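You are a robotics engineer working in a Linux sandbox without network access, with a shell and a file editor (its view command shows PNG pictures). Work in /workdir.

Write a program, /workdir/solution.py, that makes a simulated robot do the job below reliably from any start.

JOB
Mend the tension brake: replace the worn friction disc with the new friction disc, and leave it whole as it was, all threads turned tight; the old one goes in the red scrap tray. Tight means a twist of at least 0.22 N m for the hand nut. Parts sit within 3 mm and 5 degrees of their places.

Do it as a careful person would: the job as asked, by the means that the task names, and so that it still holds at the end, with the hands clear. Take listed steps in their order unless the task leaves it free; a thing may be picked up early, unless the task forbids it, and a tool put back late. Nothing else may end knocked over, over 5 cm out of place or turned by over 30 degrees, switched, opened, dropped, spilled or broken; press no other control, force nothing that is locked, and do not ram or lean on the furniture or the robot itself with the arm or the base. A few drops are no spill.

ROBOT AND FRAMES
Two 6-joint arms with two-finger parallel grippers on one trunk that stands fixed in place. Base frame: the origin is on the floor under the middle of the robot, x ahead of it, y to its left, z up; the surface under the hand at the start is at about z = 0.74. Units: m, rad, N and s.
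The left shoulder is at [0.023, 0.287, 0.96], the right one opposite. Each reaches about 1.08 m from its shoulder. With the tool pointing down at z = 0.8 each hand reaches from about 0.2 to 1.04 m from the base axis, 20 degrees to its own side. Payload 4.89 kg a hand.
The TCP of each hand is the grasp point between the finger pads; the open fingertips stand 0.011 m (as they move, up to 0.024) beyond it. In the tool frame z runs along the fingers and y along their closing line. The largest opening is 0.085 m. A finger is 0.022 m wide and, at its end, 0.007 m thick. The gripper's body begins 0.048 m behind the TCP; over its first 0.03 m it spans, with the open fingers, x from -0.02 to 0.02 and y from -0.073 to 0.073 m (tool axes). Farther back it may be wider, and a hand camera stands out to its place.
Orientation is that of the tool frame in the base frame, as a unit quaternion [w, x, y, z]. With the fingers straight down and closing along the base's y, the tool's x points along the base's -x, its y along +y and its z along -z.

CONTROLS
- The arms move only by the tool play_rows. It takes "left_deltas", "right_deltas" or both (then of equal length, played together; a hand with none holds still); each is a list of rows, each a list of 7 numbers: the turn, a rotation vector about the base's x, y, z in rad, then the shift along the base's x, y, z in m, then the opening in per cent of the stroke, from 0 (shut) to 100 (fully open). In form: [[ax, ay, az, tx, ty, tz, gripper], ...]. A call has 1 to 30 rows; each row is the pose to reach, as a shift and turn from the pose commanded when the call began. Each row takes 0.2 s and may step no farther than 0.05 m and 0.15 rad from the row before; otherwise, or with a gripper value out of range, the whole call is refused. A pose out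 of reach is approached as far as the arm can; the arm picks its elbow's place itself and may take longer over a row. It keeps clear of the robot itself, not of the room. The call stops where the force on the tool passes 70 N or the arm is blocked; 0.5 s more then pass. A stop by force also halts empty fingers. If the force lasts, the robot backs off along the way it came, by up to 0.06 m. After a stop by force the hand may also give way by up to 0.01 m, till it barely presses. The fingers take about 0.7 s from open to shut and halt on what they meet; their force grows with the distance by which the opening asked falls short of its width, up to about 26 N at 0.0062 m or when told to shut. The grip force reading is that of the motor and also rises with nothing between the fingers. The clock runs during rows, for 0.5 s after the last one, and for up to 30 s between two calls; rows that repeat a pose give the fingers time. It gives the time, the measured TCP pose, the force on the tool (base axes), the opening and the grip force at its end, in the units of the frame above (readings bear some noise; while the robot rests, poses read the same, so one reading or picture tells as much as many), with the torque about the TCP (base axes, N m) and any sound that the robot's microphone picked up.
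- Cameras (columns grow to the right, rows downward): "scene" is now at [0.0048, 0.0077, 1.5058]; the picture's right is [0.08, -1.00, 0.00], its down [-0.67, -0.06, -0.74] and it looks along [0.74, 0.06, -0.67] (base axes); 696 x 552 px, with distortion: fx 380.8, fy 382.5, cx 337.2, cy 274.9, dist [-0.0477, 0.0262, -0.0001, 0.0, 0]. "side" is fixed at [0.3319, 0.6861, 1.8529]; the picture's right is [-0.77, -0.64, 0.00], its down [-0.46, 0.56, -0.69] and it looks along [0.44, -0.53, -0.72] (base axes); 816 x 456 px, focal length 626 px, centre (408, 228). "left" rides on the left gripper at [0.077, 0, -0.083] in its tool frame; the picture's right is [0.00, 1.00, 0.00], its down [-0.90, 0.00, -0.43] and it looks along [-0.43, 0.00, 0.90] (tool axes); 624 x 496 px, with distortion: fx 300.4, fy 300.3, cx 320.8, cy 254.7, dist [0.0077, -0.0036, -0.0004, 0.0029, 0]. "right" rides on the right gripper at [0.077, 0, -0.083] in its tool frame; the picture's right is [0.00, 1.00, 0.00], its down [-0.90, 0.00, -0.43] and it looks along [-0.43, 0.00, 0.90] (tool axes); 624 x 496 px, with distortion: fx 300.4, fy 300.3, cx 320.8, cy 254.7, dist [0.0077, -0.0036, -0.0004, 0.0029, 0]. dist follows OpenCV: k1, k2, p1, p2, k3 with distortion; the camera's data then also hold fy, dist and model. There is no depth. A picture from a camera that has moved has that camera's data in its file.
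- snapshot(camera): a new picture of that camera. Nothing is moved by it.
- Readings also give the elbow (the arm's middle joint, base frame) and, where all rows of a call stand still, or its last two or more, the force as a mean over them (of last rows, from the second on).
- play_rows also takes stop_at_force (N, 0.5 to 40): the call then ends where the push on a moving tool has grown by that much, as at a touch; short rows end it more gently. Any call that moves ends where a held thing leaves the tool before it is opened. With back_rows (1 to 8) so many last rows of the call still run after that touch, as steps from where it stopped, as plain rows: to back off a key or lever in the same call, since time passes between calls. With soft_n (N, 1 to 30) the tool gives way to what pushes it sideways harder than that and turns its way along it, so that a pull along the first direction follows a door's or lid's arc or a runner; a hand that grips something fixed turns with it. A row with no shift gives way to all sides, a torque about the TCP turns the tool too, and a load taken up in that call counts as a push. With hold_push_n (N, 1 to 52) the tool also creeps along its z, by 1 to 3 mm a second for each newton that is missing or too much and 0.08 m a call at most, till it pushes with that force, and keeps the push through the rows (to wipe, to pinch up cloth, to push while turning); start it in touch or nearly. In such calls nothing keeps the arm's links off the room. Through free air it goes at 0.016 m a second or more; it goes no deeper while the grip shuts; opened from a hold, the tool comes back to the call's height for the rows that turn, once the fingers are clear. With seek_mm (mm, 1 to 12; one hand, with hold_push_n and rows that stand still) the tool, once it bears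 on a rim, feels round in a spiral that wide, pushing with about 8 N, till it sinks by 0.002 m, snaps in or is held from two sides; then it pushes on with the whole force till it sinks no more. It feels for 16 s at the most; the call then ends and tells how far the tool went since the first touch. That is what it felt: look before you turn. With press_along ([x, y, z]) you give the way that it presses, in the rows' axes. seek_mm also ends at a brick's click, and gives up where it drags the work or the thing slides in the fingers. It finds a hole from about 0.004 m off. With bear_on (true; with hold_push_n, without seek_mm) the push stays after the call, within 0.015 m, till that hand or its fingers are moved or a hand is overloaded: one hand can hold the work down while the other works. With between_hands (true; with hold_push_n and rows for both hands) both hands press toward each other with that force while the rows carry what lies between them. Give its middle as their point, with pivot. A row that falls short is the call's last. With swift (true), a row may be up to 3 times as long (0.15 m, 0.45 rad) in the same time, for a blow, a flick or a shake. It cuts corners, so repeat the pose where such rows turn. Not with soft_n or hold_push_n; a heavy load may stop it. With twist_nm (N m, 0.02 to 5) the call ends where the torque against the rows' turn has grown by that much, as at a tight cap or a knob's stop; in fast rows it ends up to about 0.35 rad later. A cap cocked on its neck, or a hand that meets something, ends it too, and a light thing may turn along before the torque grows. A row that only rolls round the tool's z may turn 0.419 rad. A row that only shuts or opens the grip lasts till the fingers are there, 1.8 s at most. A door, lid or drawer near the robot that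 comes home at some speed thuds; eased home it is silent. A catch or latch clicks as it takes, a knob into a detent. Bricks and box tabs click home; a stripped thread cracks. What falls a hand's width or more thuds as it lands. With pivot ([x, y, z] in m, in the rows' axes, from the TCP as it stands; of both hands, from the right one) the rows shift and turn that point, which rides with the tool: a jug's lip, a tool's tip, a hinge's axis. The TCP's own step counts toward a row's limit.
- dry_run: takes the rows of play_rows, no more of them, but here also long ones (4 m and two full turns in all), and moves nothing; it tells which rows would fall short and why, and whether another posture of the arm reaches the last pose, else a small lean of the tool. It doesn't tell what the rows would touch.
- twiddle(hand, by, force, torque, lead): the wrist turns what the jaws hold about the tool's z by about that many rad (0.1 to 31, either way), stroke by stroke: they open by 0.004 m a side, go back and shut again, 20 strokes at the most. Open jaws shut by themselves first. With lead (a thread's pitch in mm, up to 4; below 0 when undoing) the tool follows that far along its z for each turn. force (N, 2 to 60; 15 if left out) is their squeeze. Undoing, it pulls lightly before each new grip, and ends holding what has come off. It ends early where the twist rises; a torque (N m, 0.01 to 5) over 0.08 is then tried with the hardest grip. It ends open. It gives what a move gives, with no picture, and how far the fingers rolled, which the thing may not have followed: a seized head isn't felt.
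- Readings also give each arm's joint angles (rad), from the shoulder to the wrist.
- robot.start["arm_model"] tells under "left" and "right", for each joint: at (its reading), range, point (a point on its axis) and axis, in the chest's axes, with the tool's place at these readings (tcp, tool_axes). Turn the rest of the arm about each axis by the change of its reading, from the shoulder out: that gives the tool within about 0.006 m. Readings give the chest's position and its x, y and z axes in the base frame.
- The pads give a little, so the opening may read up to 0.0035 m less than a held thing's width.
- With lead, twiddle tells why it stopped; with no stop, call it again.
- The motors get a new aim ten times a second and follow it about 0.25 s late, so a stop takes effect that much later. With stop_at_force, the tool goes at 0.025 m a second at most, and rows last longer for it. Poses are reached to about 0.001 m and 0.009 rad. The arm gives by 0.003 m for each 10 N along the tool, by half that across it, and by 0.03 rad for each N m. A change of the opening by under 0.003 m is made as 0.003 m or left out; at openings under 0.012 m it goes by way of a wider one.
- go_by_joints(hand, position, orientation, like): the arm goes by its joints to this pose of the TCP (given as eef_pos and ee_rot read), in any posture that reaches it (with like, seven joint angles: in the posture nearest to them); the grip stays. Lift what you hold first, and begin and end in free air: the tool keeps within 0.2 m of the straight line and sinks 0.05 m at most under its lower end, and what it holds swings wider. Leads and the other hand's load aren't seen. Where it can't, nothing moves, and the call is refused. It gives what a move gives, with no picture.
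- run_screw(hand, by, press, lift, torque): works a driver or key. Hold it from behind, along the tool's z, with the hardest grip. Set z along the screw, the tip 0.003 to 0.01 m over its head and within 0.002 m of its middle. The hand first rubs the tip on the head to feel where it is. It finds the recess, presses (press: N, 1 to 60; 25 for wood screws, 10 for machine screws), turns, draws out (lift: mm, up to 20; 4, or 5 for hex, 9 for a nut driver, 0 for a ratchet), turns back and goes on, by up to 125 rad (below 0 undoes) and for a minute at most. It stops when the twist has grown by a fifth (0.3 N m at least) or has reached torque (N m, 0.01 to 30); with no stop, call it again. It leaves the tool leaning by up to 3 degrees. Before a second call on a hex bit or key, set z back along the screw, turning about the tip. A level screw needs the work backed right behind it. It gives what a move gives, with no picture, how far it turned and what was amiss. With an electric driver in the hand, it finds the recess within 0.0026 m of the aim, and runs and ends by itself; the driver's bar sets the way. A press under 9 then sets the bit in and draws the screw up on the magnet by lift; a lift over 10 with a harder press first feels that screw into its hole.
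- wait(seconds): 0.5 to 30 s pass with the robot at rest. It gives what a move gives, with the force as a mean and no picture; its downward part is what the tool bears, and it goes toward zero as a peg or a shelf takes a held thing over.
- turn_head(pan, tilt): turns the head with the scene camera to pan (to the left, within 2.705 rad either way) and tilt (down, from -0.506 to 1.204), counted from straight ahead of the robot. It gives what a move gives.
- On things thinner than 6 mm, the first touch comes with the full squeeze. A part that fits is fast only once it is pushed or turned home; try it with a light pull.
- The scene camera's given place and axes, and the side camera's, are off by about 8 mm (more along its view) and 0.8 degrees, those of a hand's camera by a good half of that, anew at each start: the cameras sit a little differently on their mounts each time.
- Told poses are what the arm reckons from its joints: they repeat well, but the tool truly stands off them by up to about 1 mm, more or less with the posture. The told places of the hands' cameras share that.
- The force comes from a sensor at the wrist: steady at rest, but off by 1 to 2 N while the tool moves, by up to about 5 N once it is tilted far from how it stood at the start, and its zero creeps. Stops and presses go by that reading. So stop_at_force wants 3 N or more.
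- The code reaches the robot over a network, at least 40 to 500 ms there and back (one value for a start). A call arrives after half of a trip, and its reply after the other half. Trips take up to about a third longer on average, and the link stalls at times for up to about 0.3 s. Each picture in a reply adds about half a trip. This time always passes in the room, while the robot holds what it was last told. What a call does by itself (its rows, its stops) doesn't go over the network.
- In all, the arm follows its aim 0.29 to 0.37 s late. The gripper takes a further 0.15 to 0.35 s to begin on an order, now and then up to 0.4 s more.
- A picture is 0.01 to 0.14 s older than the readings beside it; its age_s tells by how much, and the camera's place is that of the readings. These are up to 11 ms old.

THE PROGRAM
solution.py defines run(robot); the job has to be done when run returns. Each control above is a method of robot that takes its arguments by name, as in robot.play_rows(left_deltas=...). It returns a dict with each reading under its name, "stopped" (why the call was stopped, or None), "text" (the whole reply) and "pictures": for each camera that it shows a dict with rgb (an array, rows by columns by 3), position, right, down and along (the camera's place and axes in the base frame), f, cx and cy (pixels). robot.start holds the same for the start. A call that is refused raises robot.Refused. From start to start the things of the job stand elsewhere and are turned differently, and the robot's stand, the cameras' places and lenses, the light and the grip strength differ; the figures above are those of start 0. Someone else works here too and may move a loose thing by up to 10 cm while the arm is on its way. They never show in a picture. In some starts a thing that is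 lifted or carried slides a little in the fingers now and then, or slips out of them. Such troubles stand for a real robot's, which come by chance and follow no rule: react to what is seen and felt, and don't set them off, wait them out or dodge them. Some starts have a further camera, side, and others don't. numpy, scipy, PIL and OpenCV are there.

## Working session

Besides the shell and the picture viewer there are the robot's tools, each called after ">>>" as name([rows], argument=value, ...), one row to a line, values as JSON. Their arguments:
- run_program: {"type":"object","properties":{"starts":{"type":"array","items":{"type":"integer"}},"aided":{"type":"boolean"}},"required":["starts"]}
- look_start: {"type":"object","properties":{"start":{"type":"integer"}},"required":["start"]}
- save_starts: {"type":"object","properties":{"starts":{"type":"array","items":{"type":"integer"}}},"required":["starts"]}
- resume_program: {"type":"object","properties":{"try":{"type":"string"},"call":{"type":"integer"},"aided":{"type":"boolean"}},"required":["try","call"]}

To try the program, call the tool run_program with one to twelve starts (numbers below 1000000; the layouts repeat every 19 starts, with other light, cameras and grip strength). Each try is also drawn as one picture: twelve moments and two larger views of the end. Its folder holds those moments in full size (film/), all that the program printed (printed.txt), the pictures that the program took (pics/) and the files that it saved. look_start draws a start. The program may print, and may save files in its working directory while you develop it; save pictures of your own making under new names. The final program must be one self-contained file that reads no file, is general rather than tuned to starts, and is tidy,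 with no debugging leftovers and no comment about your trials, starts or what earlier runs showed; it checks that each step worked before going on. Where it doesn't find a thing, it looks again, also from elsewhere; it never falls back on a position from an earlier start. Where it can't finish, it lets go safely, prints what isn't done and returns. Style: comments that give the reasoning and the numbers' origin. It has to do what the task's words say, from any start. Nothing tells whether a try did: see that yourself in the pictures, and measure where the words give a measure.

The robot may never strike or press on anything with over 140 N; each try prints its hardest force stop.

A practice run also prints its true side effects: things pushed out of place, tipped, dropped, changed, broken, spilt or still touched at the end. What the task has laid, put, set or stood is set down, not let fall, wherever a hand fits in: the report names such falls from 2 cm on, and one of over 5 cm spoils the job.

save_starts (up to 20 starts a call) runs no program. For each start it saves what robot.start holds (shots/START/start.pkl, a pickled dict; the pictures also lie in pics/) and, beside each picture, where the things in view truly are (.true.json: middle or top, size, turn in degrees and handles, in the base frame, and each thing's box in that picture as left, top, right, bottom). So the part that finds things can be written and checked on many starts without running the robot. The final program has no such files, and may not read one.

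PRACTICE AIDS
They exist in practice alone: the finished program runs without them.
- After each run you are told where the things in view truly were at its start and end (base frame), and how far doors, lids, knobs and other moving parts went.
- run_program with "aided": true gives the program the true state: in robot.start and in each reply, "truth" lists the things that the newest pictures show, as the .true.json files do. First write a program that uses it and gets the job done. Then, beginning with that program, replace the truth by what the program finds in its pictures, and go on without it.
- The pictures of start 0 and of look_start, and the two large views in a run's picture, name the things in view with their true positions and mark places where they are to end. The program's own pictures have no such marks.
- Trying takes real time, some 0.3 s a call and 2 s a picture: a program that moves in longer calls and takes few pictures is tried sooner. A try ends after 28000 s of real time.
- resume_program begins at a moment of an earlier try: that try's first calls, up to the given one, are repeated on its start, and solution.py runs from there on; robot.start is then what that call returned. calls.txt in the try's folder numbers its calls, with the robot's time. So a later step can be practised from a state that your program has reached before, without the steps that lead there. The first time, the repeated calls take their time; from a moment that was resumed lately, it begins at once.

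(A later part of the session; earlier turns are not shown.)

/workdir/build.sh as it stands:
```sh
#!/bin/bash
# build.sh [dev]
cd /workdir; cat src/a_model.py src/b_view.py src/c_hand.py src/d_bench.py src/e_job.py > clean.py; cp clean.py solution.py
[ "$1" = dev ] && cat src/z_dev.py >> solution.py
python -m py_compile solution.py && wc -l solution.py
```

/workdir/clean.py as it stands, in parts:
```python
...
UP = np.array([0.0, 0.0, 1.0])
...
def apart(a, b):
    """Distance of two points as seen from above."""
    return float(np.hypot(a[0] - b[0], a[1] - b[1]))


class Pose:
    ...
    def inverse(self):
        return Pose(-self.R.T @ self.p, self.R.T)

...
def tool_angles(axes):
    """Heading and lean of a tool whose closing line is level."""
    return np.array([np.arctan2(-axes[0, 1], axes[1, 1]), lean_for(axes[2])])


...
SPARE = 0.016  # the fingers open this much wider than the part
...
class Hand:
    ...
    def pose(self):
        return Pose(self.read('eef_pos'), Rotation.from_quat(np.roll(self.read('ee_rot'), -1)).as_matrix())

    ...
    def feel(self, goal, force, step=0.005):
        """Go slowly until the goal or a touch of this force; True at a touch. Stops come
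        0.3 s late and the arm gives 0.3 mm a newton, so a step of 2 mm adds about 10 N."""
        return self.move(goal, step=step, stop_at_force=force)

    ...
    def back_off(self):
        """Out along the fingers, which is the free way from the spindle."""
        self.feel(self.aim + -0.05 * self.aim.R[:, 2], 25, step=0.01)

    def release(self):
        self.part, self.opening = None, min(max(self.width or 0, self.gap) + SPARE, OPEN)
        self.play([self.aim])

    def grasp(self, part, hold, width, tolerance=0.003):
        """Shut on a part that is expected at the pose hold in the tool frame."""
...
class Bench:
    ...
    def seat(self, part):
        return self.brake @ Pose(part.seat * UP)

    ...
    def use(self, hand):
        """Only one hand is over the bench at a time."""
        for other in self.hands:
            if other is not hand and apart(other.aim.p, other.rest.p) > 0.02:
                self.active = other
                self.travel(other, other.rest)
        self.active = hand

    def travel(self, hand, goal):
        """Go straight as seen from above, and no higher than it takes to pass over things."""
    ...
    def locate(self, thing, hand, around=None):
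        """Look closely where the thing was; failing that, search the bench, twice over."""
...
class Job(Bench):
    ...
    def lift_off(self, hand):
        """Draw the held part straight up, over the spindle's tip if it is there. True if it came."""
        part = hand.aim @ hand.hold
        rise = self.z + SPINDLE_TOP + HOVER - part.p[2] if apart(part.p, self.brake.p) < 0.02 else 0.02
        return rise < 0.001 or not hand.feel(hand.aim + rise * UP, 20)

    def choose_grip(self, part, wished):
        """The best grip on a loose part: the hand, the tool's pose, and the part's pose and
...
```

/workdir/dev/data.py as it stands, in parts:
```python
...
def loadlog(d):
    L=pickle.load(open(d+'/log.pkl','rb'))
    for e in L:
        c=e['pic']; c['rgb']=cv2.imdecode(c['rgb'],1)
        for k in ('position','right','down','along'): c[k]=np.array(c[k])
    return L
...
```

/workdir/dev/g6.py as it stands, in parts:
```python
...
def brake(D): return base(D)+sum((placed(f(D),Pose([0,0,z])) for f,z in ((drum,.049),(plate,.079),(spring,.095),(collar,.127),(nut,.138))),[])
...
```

```bash
cd /workdir && cat >> src/z_dev.py <<'E'
HEM = True
if HEM:
    _steps = Job.steps
    def _hem(J):
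        rng = J.active.robot.rng; c = J.stack[int(rng.choice([1, 1, 0]))]; J.locate(c, J.main); real = c.pose
        for _ in range(200):
            a = rng.uniform(-np.pi, np.pi); r = 0.0285 + c.radius
            c.pose = J.brake @ Pose([r * np.cos(a), r * np.sin(a), 0.012])
            g = abs(r * np.sin(a)) < .04 and apart(c.pose.p, J.brake([.063, 0, 0])) > c.radius + .007 and J.choose_grip(c, J.main)
            if g and g[3].tilt < .1 and abs(tool_angles(g[1].R)[1]) < .8:
                J.stack[4].pose, keep = J.seat(J.stack[4]), J.stack[4].pose; hemmed = not J.choose_grip(c, J.main); J.stack[4].pose = keep
                if hemmed: break
        hand, tool, target, width = g; c.pose = real; pick = tool + (real.p - target.p); print('   (hem', c.name, target.p.round(3), hemmed, ')')
        J.use(hand); hand.opening = width + SPARE; J.travel(hand, pick + .04 * UP); hand.feel(pick, 6); hand.grasp(c, tool.inverse() @ target, width); J.lift_off(hand)
        J.travel(hand, tool + .06 * UP); hand.feel(tool + -.004 * UP, 4, step=.002); hand.release(); hand.back_off(); c.pose = target; c.sure = False
    def steps(J):
        for name, f in _steps(J):
            yield name, f
            if 'scrap' in name: yield 'hem', lambda: _hem(J)
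    Job.steps = steps
E
sed -i "s/^FAULTS = .*/FAULTS = {}/" src/z_dev.py; ./build.sh dev
```

```text
1542 solution.py
```

>>> run_program(starts=[73,74,75,76,77,78], aided=true)

```text
start 73: the program crashed; ended at 336 s after 129 calls; force stops 0; side effects: none; picture: runs/023_start73/film.png
truly, at the start (base frame, m): new friction disc middle [0.933, 0.235, 0.766], turned 31.0 degrees; brake drum middle [0.78, 0.05, 0.804], turned -90.0 degrees; pressure plate middle [0.78, 0.026, 0.827], turned -90.0 degrees; brake spring middle [0.78, 0.05, 0.851], turned -90.0 degrees; thrust collar middle [0.78, 0.05, 0.872], turned -90.0 degrees; hand nut middle [0.78, 0.05, 0.889], turned -90.0 degrees; red scrap tray top [0.87, -0.25, 0.745], turned -90.0 degrees
truly, at the end (base frame, m): new friction disc middle [0.933, 0.235, 0.766], turned 31.0 degrees; brake drum middle [0.661, 0.23, 0.755], turned -90.0 degrees; pressure plate middle [0.57, 0.041, 0.748], turned -90.0 degrees; brake spring middle [0.66, -0.07, 0.756], turned -90.0 degrees; thrust collar middle [0.66, 0.11, 0.745], turned -90.0 degrees; hand nut middle [0.66, 0.02, 0.751], turned -103.0 degrees; worn friction disc middle [0.868, -0.25, 0.749], turned -90.0 degrees; red scrap tray top [0.87, -0.25, 0.745], turned -90.0 degrees; disc peg middle [0.933, 0.235, 0.758], turned -59.0 degrees; scrap tray middle [0.87, -0.25, 0.757], turned -90.0 degrees
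Traceback (most recent call last):
  File "solution.py", line 1521, in run
    try: _run(spy)
         ~~~~^^^^^
  File "solution.py", line 1468, in run
    todo[0][1]()
    ~~~~~~~~~~^^
  File "solution.py", line 1541, in <lambda>
    if 'scrap' in name: yield 'hem', lambda: _hem(J)
                                             ~~~~^^^
  File "solution.py", line 1532, in _hem
    if g and g[3].tilt < .1 and abs(tool_angles(g[1].R)[1]) < .8:
             ^^^^^^^^^
AttributeError: 'float' object has no attribute 'tilt'

start 74: the program crashed; ended at 315 s after 128 calls; force stops 0; side effects: none; picture: runs/023_start74/film.png
truly, at the start (base frame, m): new friction disc middle [0.791, 0.2, 0.766], turned 4.0 degrees; brake drum middle [0.78, -0.05, 0.804], turned -90.0 degrees; pressure plate middle [0.78, -0.074, 0.827], turned -90.0 degrees; brake spring middle [0.78, -0.05, 0.851], turned -90.0 degrees; thrust collar middle [0.78, -0.05, 0.872], turned -90.0 degrees; hand nut middle [0.78, -0.05, 0.889], turned -90.0 degrees; red scrap tray top [0.87, -0.35, 0.745], turned -90.0 degrees
truly, at the end (base frame, m): new friction disc middle [0.791, 0.2, 0.766], turned 4.0 degrees; brake drum middle [0.555, 0.025, 0.755], turned -90.0 degrees; pressure plate middle [0.555, -0.119, 0.748], turned -90.0 degrees; brake spring middle [0.66, 0.04, 0.756], turned -90.0 degrees; thrust collar middle [0.66, -0.14, 0.745], turned -90.0 degrees; hand nut middle [0.645, -0.05, 0.751], turned -102.0 degrees; worn friction disc middle [0.869, -0.348, 0.749], turned -90.0 degrees; red scrap tray top [0.87, -0.35, 0.745], turned -90.0 degrees; scrap tray middle [0.87, -0.35, 0.757], turned -90.0 degrees; disc peg middle [0.791, 0.2, 0.758], turned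 -86.0 degrees; leaflet middle [1.065, -0.136, 0.873], turned -93.0 degrees
Traceback (most recent call last):
  File "solution.py", line 1521, in run
    try: _run(spy)
         ~~~~^^^^^
  File "solution.py", line 1468, in run
    todo[0][1]()
    ~~~~~~~~~~^^
  File "solution.py", line 1541, in <lambda>
    if 'scrap' in name: yield 'hem', lambda: _hem(J)
                                             ~~~~^^^
  File "solution.py", line 1532, in _hem
    if g and g[3].tilt < .1 and abs(tool_angles(g[1].R)[1]) < .8:
             ^^^^^^^^^
AttributeError: 'float' object has no attribute 'tilt'

start 75: the program crashed; ended at 328 s after 126 calls; force stops 0; side effects: none; picture: runs/023_start75/film.png
truly, at the start (base frame, m): new friction disc middle [0.745, 0.236, 0.766], turned -37.0 degrees; brake drum middle [0.78, 0.05, 0.804], turned -90.0 degrees; pressure plate middle [0.78, 0.026, 0.827], turned -90.0 degrees; brake spring middle [0.78, 0.05, 0.851], turned -90.0 degrees; thrust collar middle [0.78, 0.05, 0.872], turned -90.0 degrees; hand nut middle [0.78, 0.05, 0.889], turned -90.0 degrees; red scrap tray top [0.87, -0.25, 0.745], turned -90.0 degrees; disc peg middle [0.745, 0.236, 0.758], turned -127.0 degrees
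truly, at the end (base frame, m): new friction disc middle [0.745, 0.236, 0.766], turned -37.0 degrees; brake drum middle [0.601, 0.216, 0.755], turned -90.0 degrees; pressure plate middle [0.57, 0.041, 0.748], turned -90.0 degrees; brake spring middle [0.66, -0.07, 0.756], turned -90.0 degrees; thrust collar middle [0.66, 0.11, 0.745], turned -90.0 degrees; hand nut middle [0.661, 0.02, 0.751], turned -104.0 degrees; worn friction disc middle [0.868, -0.25, 0.749], turned -90.0 degrees; red scrap tray top [0.87, -0.25, 0.745], turned -90.0 degrees; disc peg middle [0.745, 0.236, 0.758], turned -127.0 degrees; leaflet middle [1.052, 0.09, 0.873], turned -83.0 degrees; scrap tray middle [0.87, -0.25, 0.757], turned -90.0 degrees
Traceback (most recent call last):
  File "solution.py", line 1521, in run
    try: _run(spy)
         ~~~~^^^^^
  File "solution.py", line 1468, in run
    todo[0][1]()
    ~~~~~~~~~~^^
  File "solution.py", line 1541, in <lambda>
    if 'scrap' in name: yield 'hem', lambda: _hem(J)
                                             ~~~~^^^
  File "solution.py", line 1532, in _hem
    if g and g[3].tilt < .1 and abs(tool_angles(g[1].R)[1]) < .8:
             ^^^^^^^^^
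AttributeError: 'float' object has no attribute 'tilt'

start 76: the program crashed; ended at 317 s after 131 calls; force stops 0; side effects: none; picture: runs/023_start76/film.png
truly, at the start (base frame, m): new friction disc middle [0.903, 0.238, 0.766], turned 31.0 degrees; brake drum middle [0.78, -0.05, 0.804], turned -90.0 degrees; pressure plate middle [0.78, -0.074, 0.827], turned -90.0 degrees; brake spring middle [0.78, -0.05, 0.851], turned -90.0 degrees; thrust collar middle [0.78, -0.05, 0.872], turned -90.0 degrees; hand nut middle [0.78, -0.05, 0.889], turned -90.0 degrees; red scrap tray top [0.87, -0.35, 0.745], turned -90.0 degrees; scrap tray middle [0.87, -0.35, 0.757], turned -90.0 degrees
truly, at the end (base frame, m): new friction disc middle [0.903, 0.238, 0.766], turned 31.0 degrees; brake drum middle [0.66, 0.146, 0.755], turned -90.0 degrees; pressure plate middle [0.57, -0.133, 0.748], turned -90.0 degrees; brake spring middle [0.66, 0.041, 0.756], turned -90.0 degrees; thrust collar middle [0.66, -0.14, 0.745], turned -90.0 degrees; hand nut middle [0.646, -0.05, 0.751], turned -103.0 degrees; worn friction disc middle [0.868, -0.348, 0.749], turned -90.0 degrees; red scrap tray top [0.87, -0.35, 0.745], turned -90.0 degrees; scrap tray middle [0.87, -0.35, 0.757], turned -90.0 degrees
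Traceback (most recent call last):
  File "solution.py", line 1521, in run
    try: _run(spy)
         ~~~~^^^^^
  File "solution.py", line 1468, in run
    todo[0][1]()
    ~~~~~~~~~~^^
  File "solution.py", line 1541, in <lambda>
    if 'scrap' in name: yield 'hem', lambda: _hem(J)
                                             ~~~~^^^
  File "solution.py", line 1532, in _hem
    if g and g[3].tilt < .1 and abs(tool_angles(g[1].R)[1]) < .8:
             ^^^^^^^^^
AttributeError: 'float' object has no attribute 'tilt'

start 77: the program crashed; ended at 347 s after 141 calls; force stops 0; side effects: none; picture: runs/023_start77/film.png
truly, at the start (base frame, m): new friction disc middle [0.942, 0.38, 0.766], turned -39.0 degrees; brake drum middle [0.83, 0.1, 0.804], turned -90.0 degrees; pressure plate middle [0.83, 0.076, 0.827], turned -90.0 degrees; brake spring middle [0.83, 0.1, 0.851], turned -90.0 degrees; thrust collar middle [0.83, 0.1, 0.872], turned -90.0 degrees; hand nut middle [0.83, 0.1, 0.889], turned -90.0 degrees; red scrap tray top [0.92, -0.2, 0.745], turned -90.0 degrees
truly, at the end (base frame, m): new friction disc middle [0.942, 0.38, 0.766], turned -39.0 degrees; brake drum middle [0.711, 0.295, 0.755], turned -90.0 degrees; pressure plate middle [0.711, -0.119, 0.748], turned -90.0 degrees; brake spring middle [0.71, 0.19, 0.756], turned -90.0 degrees; thrust collar middle [0.71, 0.01, 0.745], turned -90.0 degrees; hand nut middle [0.695, 0.1, 0.751], turned -103.0 degrees; worn friction disc middle [0.916, -0.201, 0.749], turned -90.0 degrees; red scrap tray top [0.92, -0.2, 0.745], turned -90.0 degrees; scrap tray middle [0.92, -0.2, 0.757], turned -90.0 degrees; disc peg middle [0.942, 0.38, 0.758], turned -129.0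 degrees
the brake drum slipped out of the fingers; trying again
Traceback (most recent call last):
  File "solution.py", line 1521, in run
    try: _run(spy)
         ~~~~^^^^^
  File "solution.py", line 1468, in run
    todo[0][1]()
    ~~~~~~~~~~^^
  File "solution.py", line 1541, in <lambda>
    if 'scrap' in name: yield 'hem', lambda: _hem(J)
                                             ~~~~^^^
  File "solution.py", line 1532, in _hem
    if g and g[3].tilt < .1 and abs(tool_angles(g[1].R)[1]) < .8:
             ^^^^^^^^^
AttributeError: 'float' object has no attribute 'tilt'

start 78: the program crashed; ended at 403 s after 146 calls; force stops 0; side effects: none; picture: runs/023_start78/film.png
truly, at the start (base frame, m): new friction disc middle [0.848, 0.423, 0.766], turned 28.0 degrees; brake drum middle [0.88, 0.15, 0.804], turned -90.0 degrees; pressure plate middle [0.88, 0.126, 0.827], turned -90.0 degrees; brake spring middle [0.88, 0.15, 0.851], turned -90.0 degrees; thrust collar middle [0.88, 0.15, 0.872], turned -90.0 degrees; hand nut middle [0.88, 0.15, 0.889], turned -90.0 degrees; red scrap tray top [0.97, -0.15, 0.745], turned -90.0 degrees
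truly, at the end (base frame, m): new friction disc middle [0.848, 0.423, 0.766], turned 28.0 degrees; brake drum middle [0.716, 0.315, 0.755], turned -90.0 degrees; pressure plate middle [0.67, 0.14, 0.748], turned -90.0 degrees; brake spring middle [0.76, 0.029, 0.756], turned -90.0 degrees; thrust collar middle [0.76, 0.209, 0.745], turned -90.0 degrees; hand nut middle [0.76, 0.119, 0.751], turned -100.0 degrees; worn friction disc middle [0.967, -0.152, 0.749], turned -90.0 degrees; red scrap tray top [0.97, -0.15, 0.745], turned -90.0 degrees; disc peg middle [0.848, 0.423, 0.758], turned -62.0 degrees; leaflet middle [1.186, 0.153, 0.873], turned -94.0 degrees; scrap tray middle [0.97, -0.15, 0.757], turned -90.0 degrees
the hand nut slipped out of the fingers; trying again
Traceback (most recent call last):
  File "solution.py", line 1521, in run
    try: _run(spy)
         ~~~~^^^^^
  File "solution.py", line 1468, in run
    todo[0][1]()
    ~~~~~~~~~~^^
  File "solution.py", line 1541, in <lambda>
    if 'scrap' in name: yield 'hem', lambda: _hem(J)
                                             ~~~~^^^
  File "solution.py", line 1532, in _hem
    if g and g[3].tilt < .1 and abs(tool_angles(g[1].R)[1]) < .8:
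             ^^^^^^^^^
AttributeError: 'float' object has no attribute 'tilt'
```

```bash
cd /workdir && sed -i "s/g\[3\].tilt/g[2].tilt/" src/z_dev.py && ./build.sh dev && python - <<'E'
from dev.off import *
import solution as S
L=loadlog('runs/023_start74'); e=L[-1]; J=job(e); J.main=J.active=J.hands[0]
class R: rng=np.random.default_rng(1)
for h in J.hands:
    h.robot=R
    for n in ('feel','grasp','release','back_off','move'): setattr(h,n,lambda *a,**k:None)
J.locate=J.lift_off=J.use=lambda *a:None
J.travel=lambda h,t:print(h.side,t.p*1e3,np.degrees(tool_angles(t.R)))
keep=[t.pose for t in J.stack]
for _ in range(4):
    for t,p in zip(J.stack,keep): t.pose=p
    t0=time.time(); S._hem(J); print(time.time()-t0)
E
```

```text
1542 solution.py
   (hem thrust collar [ 0.7 -0.   0.8] True )
left [ 657.7 -138.1  807.9] [-35.  20.]
left [741.9 -20.  839.9] [-35.  20.]
0.49875879287719727
   (hem thrust collar [ 0.8 -0.   0.8] True )
left [ 660.2 -139.9  805.7] [70. -0.]
left [794.7  -6.7 837.7] [70. -0.]
0.3301873207092285
   (hem thrust collar [ 0.8 -0.1  0.8] True )
right [ 657.8 -146.4  807. ] [70. 40.]
right [753.1 -94.7 839. ] [70. 40.]
0.4683394432067871
   (hem thrust collar [ 0.8 -0.   0.8] True )
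left [ 659.4 -136.9  807.9] [-75.  20.]
left [771.6  -2.1 839.9] [-75.  20.]
0.4962427616119385
```

>>> run_program(starts=[73,74,75,76,77,78], aided=true)

```text
start 73: the program crashed; ended at 339 s after 130 calls; force stops 0; side effects: none; picture: runs/024_start73/film.png
truly, at the start (base frame, m): new friction disc middle [0.933, 0.235, 0.766], turned 31.0 degrees; brake drum middle [0.78, 0.05, 0.804], turned -90.0 degrees; pressure plate middle [0.78, 0.026, 0.827], turned -90.0 degrees; brake spring middle [0.78, 0.05, 0.851], turned -90.0 degrees; thrust collar middle [0.78, 0.05, 0.872], turned -90.0 degrees; hand nut middle [0.78, 0.05, 0.889], turned -90.0 degrees; red scrap tray top [0.87, -0.25, 0.745], turned -90.0 degrees
truly, at the end (base frame, m): new friction disc middle [0.933, 0.235, 0.766], turned 31.0 degrees; brake drum middle [0.661, 0.245, 0.755], turned -90.0 degrees; pressure plate middle [0.66, -0.169, 0.748], turned -90.0 degrees; brake spring middle [0.66, 0.14, 0.756], turned -90.0 degrees; thrust collar middle [0.66, -0.04, 0.745], turned -90.0 degrees; hand nut middle [0.645, 0.05, 0.751], turned -103.0 degrees; worn friction disc middle [0.868, -0.25, 0.749], turned -90.0 degrees; red scrap tray top [0.87, -0.25, 0.745], turned -90.0 degrees; scrap tray middle [0.87, -0.25, 0.757], turned -90.0 degrees; disc peg middle [0.933, 0.235, 0.758], turned -59.0 degrees; leaflet middle [1.073, -0.082, 0.873], turned -98.0 degrees
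   (hem thrust collar [0.746 0.08  0.753] True )
Traceback (most recent call last):
  File "solution.py", line 1521, in run
    try: _run(spy)
         ~~~~^^^^^
  File "solution.py", line 1468, in run
    todo[0][1]()
    ~~~~~~~~~~^^
  File "solution.py", line 1541, in <lambda>
    if 'scrap' in name: yield 'hem', lambda: _hem(J)
                                             ~~~~^^^
  File "solution.py", line 1536, in _hem
    J.use(hand); hand.opening = width + SPARE; J.travel(hand, pick + .04 * UP); hand.feel(pick, 6); hand.grasp(c, tool.inverse() @ target, width); J.lift_off(hand)
                                                                                ~~~~~~~~~^^^^^^^^^
  File "solution.py", line 706, in feel
    return self.move(goal, step=step, stop_at_force=force)
           ~~~~~~~~~^^^^^^^^^^^^^^^^^^^^^^^^^^^^^^^^^^^^^^
  File "solution.py", line 701, in move
    return any(self.play(poses[i:i + 30], **options) for i in range(0, len(poses), 30))
  File "solution.py", line 701, in <genexpr>
    return any(self.play(poses[i:i + 30], **options) for i in range(0, len(poses), 30))
               ~~~~~~~~~^^^^^^^^^^^^^^^^^^^^^^^^^^^^
  File "solution.py", line 670, in play
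    self.reply = self.robot.play_rows(**{f'{self.side}_deltas': rows}, **options)
                 ~~~~~~~~~~~~~~~~~~~~^^^^^^^^^^^^^^^^^^^^^^^^^^^^^^^^^^^^^^^^^^^^
  File "solution.py", line 1503, in call
    h = job.hands[side == 'right']; T = {t['name']: t for t in r.get('truth') or []}
        ^^^^^^^^^
AttributeError: 'NoneType' object has no attribute 'hands'

start 74: the program crashed; ended at 325 s after 132 calls; force stops 0; side effects: none; picture: runs/024_start74/film.png
truly, at the start (base frame, m): new friction disc middle [0.791, 0.2, 0.766], turned 4.0 degrees; brake drum middle [0.78, -0.05, 0.804], turned -90.0 degrees; pressure plate middle [0.78, -0.074, 0.827], turned -90.0 degrees; brake spring middle [0.78, -0.05, 0.851], turned -90.0 degrees; thrust collar middle [0.78, -0.05, 0.872], turned -90.0 degrees; hand nut middle [0.78, -0.05, 0.889], turned -90.0 degrees; red scrap tray top [0.87, -0.35, 0.745], turned -90.0 degrees
truly, at the end (base frame, m): new friction disc middle [0.791, 0.2, 0.766], turned 4.0 degrees; brake drum middle [0.661, 0.145, 0.755], turned -90.0 degrees; pressure plate middle [0.555, -0.119, 0.748], turned -90.0 degrees; brake spring middle [0.66, 0.04, 0.756], turned -90.0 degrees; thrust collar middle [0.661, -0.14, 0.745], turned -90.0 degrees; hand nut middle [0.645, -0.05, 0.751], turned -105.0 degrees; worn friction disc middle [0.867, -0.35, 0.749], turned -90.0 degrees; red scrap tray top [0.87, -0.35, 0.745], turned -90.0 degrees; scrap tray middle [0.87, -0.35, 0.757], turned -90.0 degrees; disc peg middle [0.791, 0.2, 0.758], turned -86.0 degrees; leaflet middle [1.065, -0.136, 0.873], turned -93.0 degrees
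   (hem thrust collar [ 0.775 -0.005  0.752] True )
Traceback (most recent call last):
  File "solution.py", line 1521, in run
    try: _run(spy)
         ~~~~^^^^^
  File "solution.py", line 1468, in run
    todo[0][1]()
    ~~~~~~~~~~^^
  File "solution.py", line 1541, in <lambda>
    if 'scrap' in name: yield 'hem', lambda: _hem(J)
                                             ~~~~^^^
  File "solution.py", line 1536, in _hem
    J.use(hand); hand.opening = width + SPARE; J.travel(hand, pick + .04 * UP); hand.feel(pick, 6); hand.grasp(c, tool.inverse() @ target, width); J.lift_off(hand)
                                                                                ~~~~~~~~~^^^^^^^^^
  File "solution.py", line 706, in feel
    return self.move(goal, step=step, stop_at_force=force)
           ~~~~~~~~~^^^^^^^^^^^^^^^^^^^^^^^^^^^^^^^^^^^^^^
  File "solution.py", line 701, in move
    return any(self.play(poses[i:i + 30], **options) for i in range(0, len(poses), 30))
  File "solution.py", line 701, in <genexpr>
    return any(self.play(poses[i:i + 30], **options) for i in range(0, len(poses), 30))
               ~~~~~~~~~^^^^^^^^^^^^^^^^^^^^^^^^^^^^
  File "solution.py", line 670, in play
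    self.reply = self.robot.play_rows(**{f'{self.side}_deltas': rows}, **options)
                 ~~~~~~~~~~~~~~~~~~~~^^^^^^^^^^^^^^^^^^^^^^^^^^^^^^^^^^^^^^^^^^^^
  File "solution.py", line 1503, in call
    h = job.hands[side == 'right']; T = {t['name']: t for t in r.get('truth') or []}
        ^^^^^^^^^
AttributeError: 'NoneType' object has no attribute 'hands'

start 75: the program crashed; ended at 332 s after 127 calls; force stops 0; side effects: none; picture: runs/024_start75/film.png
truly, at the start (base frame, m): new friction disc middle [0.745, 0.236, 0.766], turned -37.0 degrees; brake drum middle [0.78, 0.05, 0.804], turned -90.0 degrees; pressure plate middle [0.78, 0.026, 0.827], turned -90.0 degrees; brake spring middle [0.78, 0.05, 0.851], turned -90.0 degrees; thrust collar middle [0.78, 0.05, 0.872], turned -90.0 degrees; hand nut middle [0.78, 0.05, 0.889], turned -90.0 degrees; red scrap tray top [0.87, -0.25, 0.745], turned -90.0 degrees; disc peg middle [0.745, 0.236, 0.758], turned -127.0 degrees
truly, at the end (base frame, m): new friction disc middle [0.745, 0.236, 0.766], turned -37.0 degrees; brake drum middle [0.556, 0.126, 0.755], turned -90.0 degrees; pressure plate middle [0.57, -0.033, 0.748], turned -90.0 degrees; brake spring middle [0.66, 0.14, 0.756], turned -90.0 degrees; thrust collar middle [0.66, -0.04, 0.745], turned -90.0 degrees; hand nut middle [0.646, 0.05, 0.751], turned -103.0 degrees; worn friction disc middle [0.866, -0.248, 0.749], turned -90.0 degrees; red scrap tray top [0.87, -0.25, 0.745], turned -90.0 degrees; disc peg middle [0.745, 0.236, 0.758], turned -127.0 degrees; scrap tray middle [0.87, -0.25, 0.757], turned -90.0 degrees; leaflet middle [1.052, 0.09, 0.873], turned -83.0 degrees
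   (hem thrust collar [0.744 0.024 0.752] True )
Traceback (most recent call last):
  File "solution.py", line 1521, in run
    try: _run(spy)
         ~~~~^^^^^
  File "solution.py", line 1468, in run
    todo[0][1]()
    ~~~~~~~~~~^^
  File "solution.py", line 1541, in <lambda>
    if 'scrap' in name: yield 'hem', lambda: _hem(J)
                                             ~~~~^^^
  File "solution.py", line 1536, in _hem
    J.use(hand); hand.opening = width + SPARE; J.travel(hand, pick + .04 * UP); hand.feel(pick, 6); hand.grasp(c, tool.inverse() @ target, width); J.lift_off(hand)
                                                                                ~~~~~~~~~^^^^^^^^^
  File "solution.py", line 706, in feel
    return self.move(goal, step=step, stop_at_force=force)
           ~~~~~~~~~^^^^^^^^^^^^^^^^^^^^^^^^^^^^^^^^^^^^^^
  File "solution.py", line 701, in move
    return any(self.play(poses[i:i + 30], **options) for i in range(0, len(poses), 30))
  File "solution.py", line 701, in <genexpr>
    return any(self.play(poses[i:i + 30], **options) for i in range(0, len(poses), 30))
               ~~~~~~~~~^^^^^^^^^^^^^^^^^^^^^^^^^^^^
  File "solution.py", line 670, in play
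    self.reply = self.robot.play_rows(**{f'{self.side}_deltas': rows}, **options)
                 ~~~~~~~~~~~~~~~~~~~~^^^^^^^^^^^^^^^^^^^^^^^^^^^^^^^^^^^^^^^^^^^^
  File "solution.py", line 1503, in call
    h = job.hands[side == 'right']; T = {t['name']: t for t in r.get('truth') or []}
        ^^^^^^^^^
AttributeError: 'NoneType' object has no attribute 'hands'

start 76: the program crashed; ended at 324 s after 131 calls; force stops 0; side effects: none; picture: runs/024_start76/film.png
truly, at the start (base frame, m): new friction disc middle [0.903, 0.238, 0.766], turned 31.0 degrees; brake drum middle [0.78, -0.05, 0.804], turned -90.0 degrees; pressure plate middle [0.78, -0.074, 0.827], turned -90.0 degrees; brake spring middle [0.78, -0.05, 0.851], turned -90.0 degrees; thrust collar middle [0.78, -0.05, 0.872], turned -90.0 degrees; hand nut middle [0.78, -0.05, 0.889], turned -90.0 degrees; red scrap tray top [0.87, -0.35, 0.745], turned -90.0 degrees; scrap tray middle [0.87, -0.35, 0.757], turned -90.0 degrees
truly, at the end (base frame, m): new friction disc middle [0.903, 0.238, 0.766], turned 31.0 degrees; brake drum middle [0.66, 0.145, 0.755], turned -90.0 degrees; pressure plate middle [0.57, -0.134, 0.748], turned -90.0 degrees; brake spring middle [0.661, 0.04, 0.756], turned -90.0 degrees; thrust collar middle [0.66, -0.14, 0.745], turned -90.0 degrees; hand nut middle [0.646, -0.05, 0.751], turned -103.0 degrees; worn friction disc middle [0.868, -0.35, 0.749], turned -90.0 degrees; red scrap tray top [0.87, -0.35, 0.745], turned -90.0 degrees; scrap tray middle [0.87, -0.35, 0.757], turned -90.0 degrees; disc peg middle [0.903, 0.238, 0.758], turned -59.0 degrees
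   (hem thrust collar [ 0.819 -0.074  0.751] True )
Traceback (most recent call last):
  File "solution.py", line 1521, in run
    try: _run(spy)
         ~~~~^^^^^
  File "solution.py", line 1468, in run
    todo[0][1]()
    ~~~~~~~~~~^^
  File "solution.py", line 1541, in <lambda>
    if 'scrap' in name: yield 'hem', lambda: _hem(J)
                                             ~~~~^^^
  File "solution.py", line 1536, in _hem
    J.use(hand); hand.opening = width + SPARE; J.travel(hand, pick + .04 * UP); hand.feel(pick, 6); hand.grasp(c, tool.inverse() @ target, width); J.lift_off(hand)
                                                                                ~~~~~~~~~^^^^^^^^^
  File "solution.py", line 706, in feel
    return self.move(goal, step=step, stop_at_force=force)
           ~~~~~~~~~^^^^^^^^^^^^^^^^^^^^^^^^^^^^^^^^^^^^^^
  File "solution.py", line 701, in move
    return any(self.play(poses[i:i + 30], **options) for i in range(0, len(poses), 30))
  File "solution.py", line 701, in <genexpr>
    return any(self.play(poses[i:i + 30], **options) for i in range(0, len(poses), 30))
               ~~~~~~~~~^^^^^^^^^^^^^^^^^^^^^^^^^^^^
  File "solution.py", line 670, in play
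    self.reply = self.robot.play_rows(**{f'{self.side}_deltas': rows}, **options)
                 ~~~~~~~~~~~~~~~~~~~~^^^^^^^^^^^^^^^^^^^^^^^^^^^^^^^^^^^^^^^^^^^^
  File "solution.py", line 1503, in call
    h = job.hands[side == 'right']; T = {t['name']: t for t in r.get('truth') or []}
        ^^^^^^^^^
AttributeError: 'NoneType' object has no attribute 'hands'

start 77: the program crashed; ended at 400 s after 159 calls; force stops 0; side effects: none; picture: runs/024_start77/film.png
truly, at the start (base frame, m): new friction disc middle [0.942, 0.38, 0.766], turned -39.0 degrees; brake drum middle [0.83, 0.1, 0.804], turned -90.0 degrees; pressure plate middle [0.83, 0.076, 0.827], turned -90.0 degrees; brake spring middle [0.83, 0.1, 0.851], turned -90.0 degrees; thrust collar middle [0.83, 0.1, 0.872], turned -90.0 degrees; hand nut middle [0.83, 0.1, 0.889], turned -90.0 degrees; red scrap tray top [0.92, -0.2, 0.745], turned -90.0 degrees
truly, at the end (base frame, m): new friction disc middle [0.942, 0.38, 0.766], turned -39.0 degrees; brake drum middle [0.71, 0.295, 0.755], turned -94.0 degrees; pressure plate middle [0.712, -0.119, 0.748], turned -89.0 degrees; brake spring middle [0.71, 0.19, 0.756], turned -90.0 degrees; thrust collar middle [0.711, 0.01, 0.745], turned -90.0 degrees; hand nut middle [0.695, 0.1, 0.751], turned -105.0 degrees; worn friction disc middle [0.917, -0.201, 0.749], turned -90.0 degrees; red scrap tray top [0.92, -0.2, 0.745], turned -90.0 degrees; scrap tray middle [0.92, -0.2, 0.757], turned -90.0 degrees; disc peg middle [0.942, 0.38, 0.758], turned -129.0 degrees
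the pressure plate slipped out of the fingers; trying again
the pressure plate slipped out of the fingers; trying again
   (hem thrust collar [0.818 0.144 0.753] True )
Traceback (most recent call last):
  File "solution.py", line 1521, in run
    try: _run(spy)
         ~~~~^^^^^
  File "solution.py", line 1468, in run
    todo[0][1]()
    ~~~~~~~~~~^^
  File "solution.py", line 1541, in <lambda>
    if 'scrap' in name: yield 'hem', lambda: _hem(J)
                                             ~~~~^^^
  File "solution.py", line 1536, in _hem
    J.use(hand); hand.opening = width + SPARE; J.travel(hand, pick + .04 * UP); hand.feel(pick, 6); hand.grasp(c, tool.inverse() @ target, width); J.lift_off(hand)
                                                                                ~~~~~~~~~^^^^^^^^^
  File "solution.py", line 706, in feel
    return self.move(goal, step=step, stop_at_force=force)
           ~~~~~~~~~^^^^^^^^^^^^^^^^^^^^^^^^^^^^^^^^^^^^^^
  File "solution.py", line 701, in move
    return any(self.play(poses[i:i + 30], **options) for i in range(0, len(poses), 30))
  File "solution.py", line 701, in <genexpr>
    return any(self.play(poses[i:i + 30], **options) for i in range(0, len(poses), 30))
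               ~~~~~~~~~^^^^^^^^^^^^^^^^^^^^^^^^^^^^
  File "solution.py", line 670, in play
    self.reply = self.robot.play_rows(**{f'{self.side}_deltas': rows}, **options)
                 ~~~~~~~~~~~~~~~~~~~~^^^^^^^^^^^^^^^^^^^^^^^^^^^^^^^^^^^^^^^^^^^^
  File "solution.py", line 1503, in call
    h = job.hands[side == 'right']; T = {t['name']: t for t in r.get('truth') or []}
        ^^^^^^^^^
AttributeError: 'NoneType' object has no attribute 'hands'

start 78: the program crashed; ended at 361 s after 131 calls; force stops 0; side effects: none; picture: runs/024_start78/film.png
truly, at the start (base frame, m): new friction disc middle [0.848, 0.423, 0.766], turned 28.0 degrees; brake drum middle [0.88, 0.15, 0.804], turned -90.0 degrees; pressure plate middle [0.88, 0.126, 0.827], turned -90.0 degrees; brake spring middle [0.88, 0.15, 0.851], turned -90.0 degrees; thrust collar middle [0.88, 0.15, 0.872], turned -90.0 degrees; hand nut middle [0.88, 0.15, 0.889], turned -90.0 degrees; red scrap tray top [0.97, -0.15, 0.745], turned -90.0 degrees
truly, at the end (base frame, m): new friction disc middle [0.848, 0.423, 0.766], turned 28.0 degrees; brake drum middle [0.715, 0.315, 0.755], turned -90.0 degrees; pressure plate middle [0.671, 0.141, 0.748], turned -90.0 degrees; brake spring middle [0.76, 0.03, 0.756], turned -97.0 degrees; thrust collar middle [0.76, 0.21, 0.745], turned -90.0 degrees; hand nut middle [0.761, 0.12, 0.751], turned -101.0 degrees; worn friction disc middle [0.966, -0.152, 0.749], turned -90.0 degrees; red scrap tray top [0.97, -0.15, 0.745], turned -90.0 degrees; disc peg middle [0.848, 0.423, 0.758], turned -62.0 degrees; scrap tray middle [0.97, -0.15, 0.757], turned -90.0 degrees; leaflet middle [1.186, 0.153, 0.873], turned -94.0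 degrees
   (hem thrust collar [0.9   0.191 0.753] True )
Traceback (most recent call last):
  File "solution.py", line 1521, in run
    try: _run(spy)
         ~~~~^^^^^
  File "solution.py", line 1468, in run
    todo[0][1]()
    ~~~~~~~~~~^^
  File "solution.py", line 1541, in <lambda>
    if 'scrap' in name: yield 'hem', lambda: _hem(J)
                                             ~~~~^^^
  File "solution.py", line 1536, in _hem
    J.use(hand); hand.opening = width + SPARE; J.travel(hand, pick + .04 * UP); hand.feel(pick, 6); hand.grasp(c, tool.inverse() @ target, width); J.lift_off(hand)
                                                                                ~~~~~~~~~^^^^^^^^^
  File "solution.py", line 706, in feel
    return self.move(goal, step=step, stop_at_force=force)
           ~~~~~~~~~^^^^^^^^^^^^^^^^^^^^^^^^^^^^^^^^^^^^^^
  File "solution.py", line 701, in move
    return any(self.play(poses[i:i + 30], **options) for i in range(0, len(poses), 30))
  File "solution.py", line 701, in <genexpr>
    return any(self.play(poses[i:i + 30], **options) for i in range(0, len(poses), 30))
               ~~~~~~~~~^^^^^^^^^^^^^^^^^^^^^^^^^^^^
  File "solution.py", line 670, in play
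    self.reply = self.robot.play_rows(**{f'{self.side}_deltas': rows}, **options)
                 ~~~~~~~~~~~~~~~~~~~~^^^^^^^^^^^^^^^^^^^^^^^^^^^^^^^^^^^^^^^^^^^^
  File "solution.py", line 1503, in call
    h = job.hands[side == 'right']; T = {t['name']: t for t in r.get('truth') or []}
        ^^^^^^^^^
AttributeError: 'NoneType' object has no attribute 'hands'
```

```bash
cd /workdir && sed -i "s/^    def _hem(J):/    def _hem(self):\n        J = self/" src/z_dev.py && ./build.sh dev && tail -22 solution.py | head -5
```

```text
1543 solution.py
    finally: pickle.dump(spy.log, open('log.pkl', 'wb'))
HEM = True
if HEM:
    _steps = Job.steps
    def _hem(self):
```

>>> run_program(starts=[73,74,76,78], aided=true)

```text
start 73: the program ran to its end; ended at 884 s after 362 calls; force stops 0; side effects: none; picture: runs/025_start73/film.png
truly, at the start (base frame, m): new friction disc middle [0.933, 0.235, 0.766], turned 31.0 degrees; brake drum middle [0.78, 0.05, 0.804], turned -90.0 degrees; pressure plate middle [0.78, 0.026, 0.827], turned -90.0 degrees; brake spring middle [0.78, 0.05, 0.851], turned -90.0 degrees; thrust collar middle [0.78, 0.05, 0.872], turned -90.0 degrees; hand nut middle [0.78, 0.05, 0.889], turned -90.0 degrees; red scrap tray top [0.87, -0.25, 0.745], turned -90.0 degrees
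truly, at the end (base frame, m): new friction disc middle [0.78, 0.05, 0.784], turned 30.0 degrees; brake drum middle [0.78, 0.05, 0.804], turned -90.0 degrees; pressure plate middle [0.781, 0.026, 0.827], turned -89.0 degrees; brake spring middle [0.781, 0.05, 0.851], turned -62.0 degrees; thrust collar middle [0.78, 0.05, 0.872], turned -54.0 degrees; hand nut middle [0.78, 0.05, 0.889], turned -175.0 degrees; worn friction disc middle [0.866, -0.25, 0.749], turned -90.0 degrees; red scrap tray top [0.87, -0.25, 0.745], turned -90.0 degrees
   (hem thrust collar [0.746 0.08  0.753] True )
there was no room to grip the thrust collar; trying again
hand nut tightened to 0.41 N m
done: the new disc is in, the brake is closed, the worn disc is in the tray

start 74: the program ran to its end; ended at 866 s after 369 calls; force stops 0; side effects: none; picture: runs/025_start74/film.png
truly, at the start (base frame, m): new friction disc middle [0.791, 0.2, 0.766], turned 4.0 degrees; brake drum middle [0.78, -0.05, 0.804], turned -90.0 degrees; pressure plate middle [0.78, -0.074, 0.827], turned -90.0 degrees; brake spring middle [0.78, -0.05, 0.851], turned -90.0 degrees; thrust collar middle [0.78, -0.05, 0.872], turned -90.0 degrees; hand nut middle [0.78, -0.05, 0.889], turned -90.0 degrees; red scrap tray top [0.87, -0.35, 0.745], turned -90.0 degrees
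truly, at the end (base frame, m): new friction disc middle [0.78, -0.05, 0.784], turned 4.0 degrees; brake drum middle [0.78, -0.05, 0.804], turned -90.0 degrees; pressure plate middle [0.78, -0.074, 0.827], turned -89.0 degrees; brake spring middle [0.78, -0.05, 0.851], turned -90.0 degrees; thrust collar middle [0.78, -0.05, 0.872], turned 175.0 degrees; hand nut middle [0.78, -0.05, 0.889], turned -177.0 degrees; worn friction disc middle [0.869, -0.349, 0.749], turned -90.0 degrees; red scrap tray top [0.87, -0.35, 0.745], turned -90.0 degrees
   (hem thrust collar [ 0.775 -0.004  0.752] True )
the fingers shut to 0 mm, not on the pressure plate; trying again
there was no room to grip the thrust collar; trying again
hand nut tightened to 0.44 N m
done: the new disc is in, the brake is closed, the worn disc is in the tray

start 76: the program ran to its end; ended at 368 s after 155 calls; force stops 0; side effects: none; picture: runs/025_start76/film.png
truly, at the start (base frame, m): new friction disc middle [0.903, 0.238, 0.766], turned 31.0 degrees; brake drum middle [0.78, -0.05, 0.804], turned -90.0 degrees; pressure plate middle [0.78, -0.074, 0.827], turned -90.0 degrees; brake spring middle [0.78, -0.05, 0.851], turned -90.0 degrees; thrust collar middle [0.78, -0.05, 0.872], turned -90.0 degrees; hand nut middle [0.78, -0.05, 0.889], turned -90.0 degrees; red scrap tray top [0.87, -0.35, 0.745], turned -90.0 degrees; scrap tray middle [0.87, -0.35, 0.757], turned -90.0 degrees
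truly, at the end (base frame, m): new friction disc middle [0.903, 0.238, 0.766], turned 31.0 degrees; brake drum middle [0.66, 0.145, 0.755], turned -90.0 degrees; pressure plate middle [0.57, -0.134, 0.748], turned -90.0 degrees; brake spring middle [0.66, 0.04, 0.756], turned -93.0 degrees; thrust collar middle [0.658, -0.139, 0.745], turned -55.0 degrees; hand nut middle [0.647, -0.05, 0.751], turned -102.0 degrees; worn friction disc middle [0.869, -0.349, 0.749], turned -90.0 degrees; red scrap tray top [0.87, -0.35, 0.745], turned -90.0 degrees
the brake spring slipped out of the fingers; trying again
   (hem thrust collar [ 0.82  -0.074  0.751] True )
stopped: the left arm fell short
not done: hem; fit the new disc; fit the brake drum; fit the pressure plate; fit the brake spring; fit the thrust collar; fit the hand nut; see that the brake is whole

start 78: the program ran to its end; ended at 1053 s after 409 calls; force stops 0; side effects: none; picture: runs/025_start78/film.png
truly, at the start (base frame, m): new friction disc middle [0.848, 0.423, 0.766], turned 28.0 degrees; brake drum middle [0.88, 0.15, 0.804], turned -90.0 degrees; pressure plate middle [0.88, 0.126, 0.827], turned -90.0 degrees; brake spring middle [0.88, 0.15, 0.851], turned -90.0 degrees; thrust collar middle [0.88, 0.15, 0.872], turned -90.0 degrees; hand nut middle [0.88, 0.15, 0.889], turned -90.0 degrees; red scrap tray top [0.97, -0.15, 0.745], turned -90.0 degrees
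truly, at the end (base frame, m): new friction disc middle [0.88, 0.15, 0.784], turned 29.0 degrees; brake drum middle [0.88, 0.15, 0.804], turned -82.0 degrees; pressure plate middle [0.881, 0.126, 0.827], turned -89.0 degrees; brake spring middle [0.881, 0.15, 0.851], turned -90.0 degrees; thrust collar middle [0.88, 0.15, 0.872], turned -116.0 degrees; hand nut middle [0.88, 0.15, 0.889], turned -176.0 degrees; worn friction disc middle [0.967, -0.151, 0.749], turned -89.0 degrees; red scrap tray top [0.97, -0.15, 0.745], turned -90.0 degrees
   (hem thrust collar [0.848 0.118 0.752] True )
there was no room to grip the thrust collar; trying again
there was no room to grip the thrust collar; trying again
hand nut tightened to 0.35 N m
done: the new disc is in, the brake is closed, the worn disc is in the tray
```

```bash
cd /workdir && grep -n "_hem" runs/025_start76/trace.txt | sed 's/  */ /g' | cut -c1-330 | tail -5; echo; grep -n "make_room\|collar>spi" runs/025_start78/trace.txt | grep "grasp\|release" | sed 's/  */ /g' | cut -c1-150
```

```text
144:144 338.1 l _hem/travel/move [ 662.1 -139.2 804.7] f [0.4, -0.2, 0.3] tz 0.01 gap 0.0506 
145:145 340.9 l _hem/feel/move [ 662.1 -139.2 764.4] f [-0.1, 0.2, 0.3] tz 0.01 gap 0.0506 
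146:146 342.6 l _hem/grasp [ 662. -139.2 764.5] f [0.0, 0.5, 0.3] tz 0.0 gap 0.0339 
147:147 344.5 l _hem/lift_off/feel/move [ 662. -139.3 784.5] f [0.5, 0.1, -0.8] tz -0.02 gap 0.0339 held_err [-1. 0.4 1.3] tilt 0 yaw -90.0 
148:148 347.6 l _hem/travel/move [809.3 -77.3 933.4] f [0.0, 0.0, -0.3] tz 0.01 gap 0.0339 held_err [-1.3 0.4 1.4] tilt 0 yaw -90.0 ['left hand out of reach, approached as far as the arm can: row 12 (row 12: joint 3 at its end (1 is at the shoulder); short by 0.011 m and 0.0 rad)'] 

212:212 546.7 l collar>spi/take_from_bench/make_room/take_from_bench/grasp [761.8 119.3 767.6] f [-0.9, 0.7, 0.8] tz 0.0 gap 0.0412 
217:217 558.5 l collar>spi/take_from_bench/make_room/park/set_down/release [760. 120.6 767.6] f [-2.1, 0.3, 0.7] tz -0.01 gap 0.0576 
221:221 569.0 l collar>spi/take_from_bench/make_room/spring>ben/take_from_spindle/grasp [880.4 150.3 867.4] f [-1.2, 0.1, 1.6] tz -0.01 gap 0.022 
225:225 584.1 l collar>spi/take_from_bench/make_room/spring>ben/park/set_down/release [760.7 210.6 772.3] f [-1.7, -0.2, 1.4] tz -0.01 gap 0.038 
229:229 595.0 l collar>spi/take_from_bench/make_room/plate>ben/take_from_spindle/grasp [880.1 150.2 852.5] f [-0.9, 0.1, 1.7] tz 0.0 gap 0.0301 
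233:233 611.4 l collar>spi/take_from_bench/make_room/plate>ben/park/set_down/release [760.2 15.1 773.7] f [-1.5, 0.2, 1.4] tz -0.01 gap 0.0464 
237:237 620.8 l collar>spi/take_from_bench/make_room/drum>ben/take_from_spindle/grasp [873.2 150.1 830. ] f [-1.6, 2.5, 1.3] tz -0.26 gap 0.038 
241:241 638.8 l collar>spi/take_from_bench/make_room/drum>ben/park/set_down/release [738.7 315.2 782.5] f [-0.4, 1.8, 0.2] tz -0.18 gap 0.0544 
244:244 644.4 l collar>spi/recover/release [738.5 315.1 827. ] f [-1.3, 2.1, 0.3] tz -0.23 gap 0.0704 
252:252 663.7 l collar>spi/take_from_bench/make_room/take_from_bench/grasp [759.5 121.2 767.8] f [-1.5, 0.3, 1.1] tz 0.0 gap 0.0412 
257:257 675.7 l collar>spi/take_from_bench/make_room/park/set_down/release [760.3 120.4 767.8] f [-0.8, -0.2, 1.5] tz -0.01 gap 0.0576 
261:261 685.7 l collar>spi/take_from_bench/make_room/disc>ben/take_from_spindle/grasp [875.8 150.2 795.2] f [-1.4, 1.8, 0.3] tz -0.18 gap 0.0553 
265:265 704.2 l collar>spi/take_from_bench/make_room/disc>ben/park/set_down/release [665.9 165.3 762.8] f [0.4, 1.7, 1.6] tz -0.16 gap 0.072 
268:268 709.7 l collar>spi/recover/release [665.1 165.5 808. ] f [-0.5, 1.5, 0.3] tz -0.17 gap 0.0851 
274:274 727.0 l collar>spi/take_from_bench/grasp [843.5 114.2 779.4] f [-0.5, 1.3, 4.5] tz -0.11 gap 0.0337 
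278:278 740.6 l collar>spi/park/set_down/release [663.8 60.6 771.1] f [-0.1, 2.4, 1.3] tz -0.24 gap 0.0497 
284:284 753.7 l collar>spi/disc>spi/take_from_bench/grasp [664.8 165.6 764.9] f [-0.6, 2.8, 1.9] tz -0.27 gap 0.0556 
292:292 773.7 l collar>spi/disc>spi/thread_on/release [875.7 150. 804.7] f [-0.6, 2.4, 1.6] tz -0.23 gap 0.072 
298:298 787.9 l collar>spi/drum>spi/take_from_bench/grasp [738.5 314.8 780.6] f [-0.2, 1.6, 1.6] tz -0.2 gap 0.038 
306:306 807.3 l collar>spi/drum>spi/thread_on/release [874.3 150.3 830.4] f [-0.4, 1.8, 1.2] tz -0.19 gap 0.054 
312:312 820.4 l collar>spi/plate>spi/take_from_bench/grasp [760.8 14.8 773.3] f [-1.7, 1.1, 3.2] tz -0.02 gap 0.0301 
320:320 838.3 l collar>spi/plate>spi/thread_on/release [881. 150. 852.4] f [-1.0, 0.7, 1.4] tz 0.0 gap 0.0464 
326:326 851.4 l collar>spi/spring>spi/take_from_bench/grasp [761.4 211. 772.1] f [-1.1, 0.9, 1.8] tz 0.0 gap 0.022 
334:334 868.0 l collar>spi/spring>spi/thread_on/release [881.2 150.4 867.1] f [-0.1, 0.4, 1.3] tz 0.0 gap 0.038 
340:340 881.2 l collar>spi/take_from_bench/grasp [670. 60.9 765.5] f [-0.9, -0.5, 1.1] tz 0.0 gap 0.0337 
350:350 900.5 l collar>spi/thread_on/release [882. 150.4 892.5] f [-1.0, 0.7, 0.9] tz -0.02 gap 0.0497 
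```

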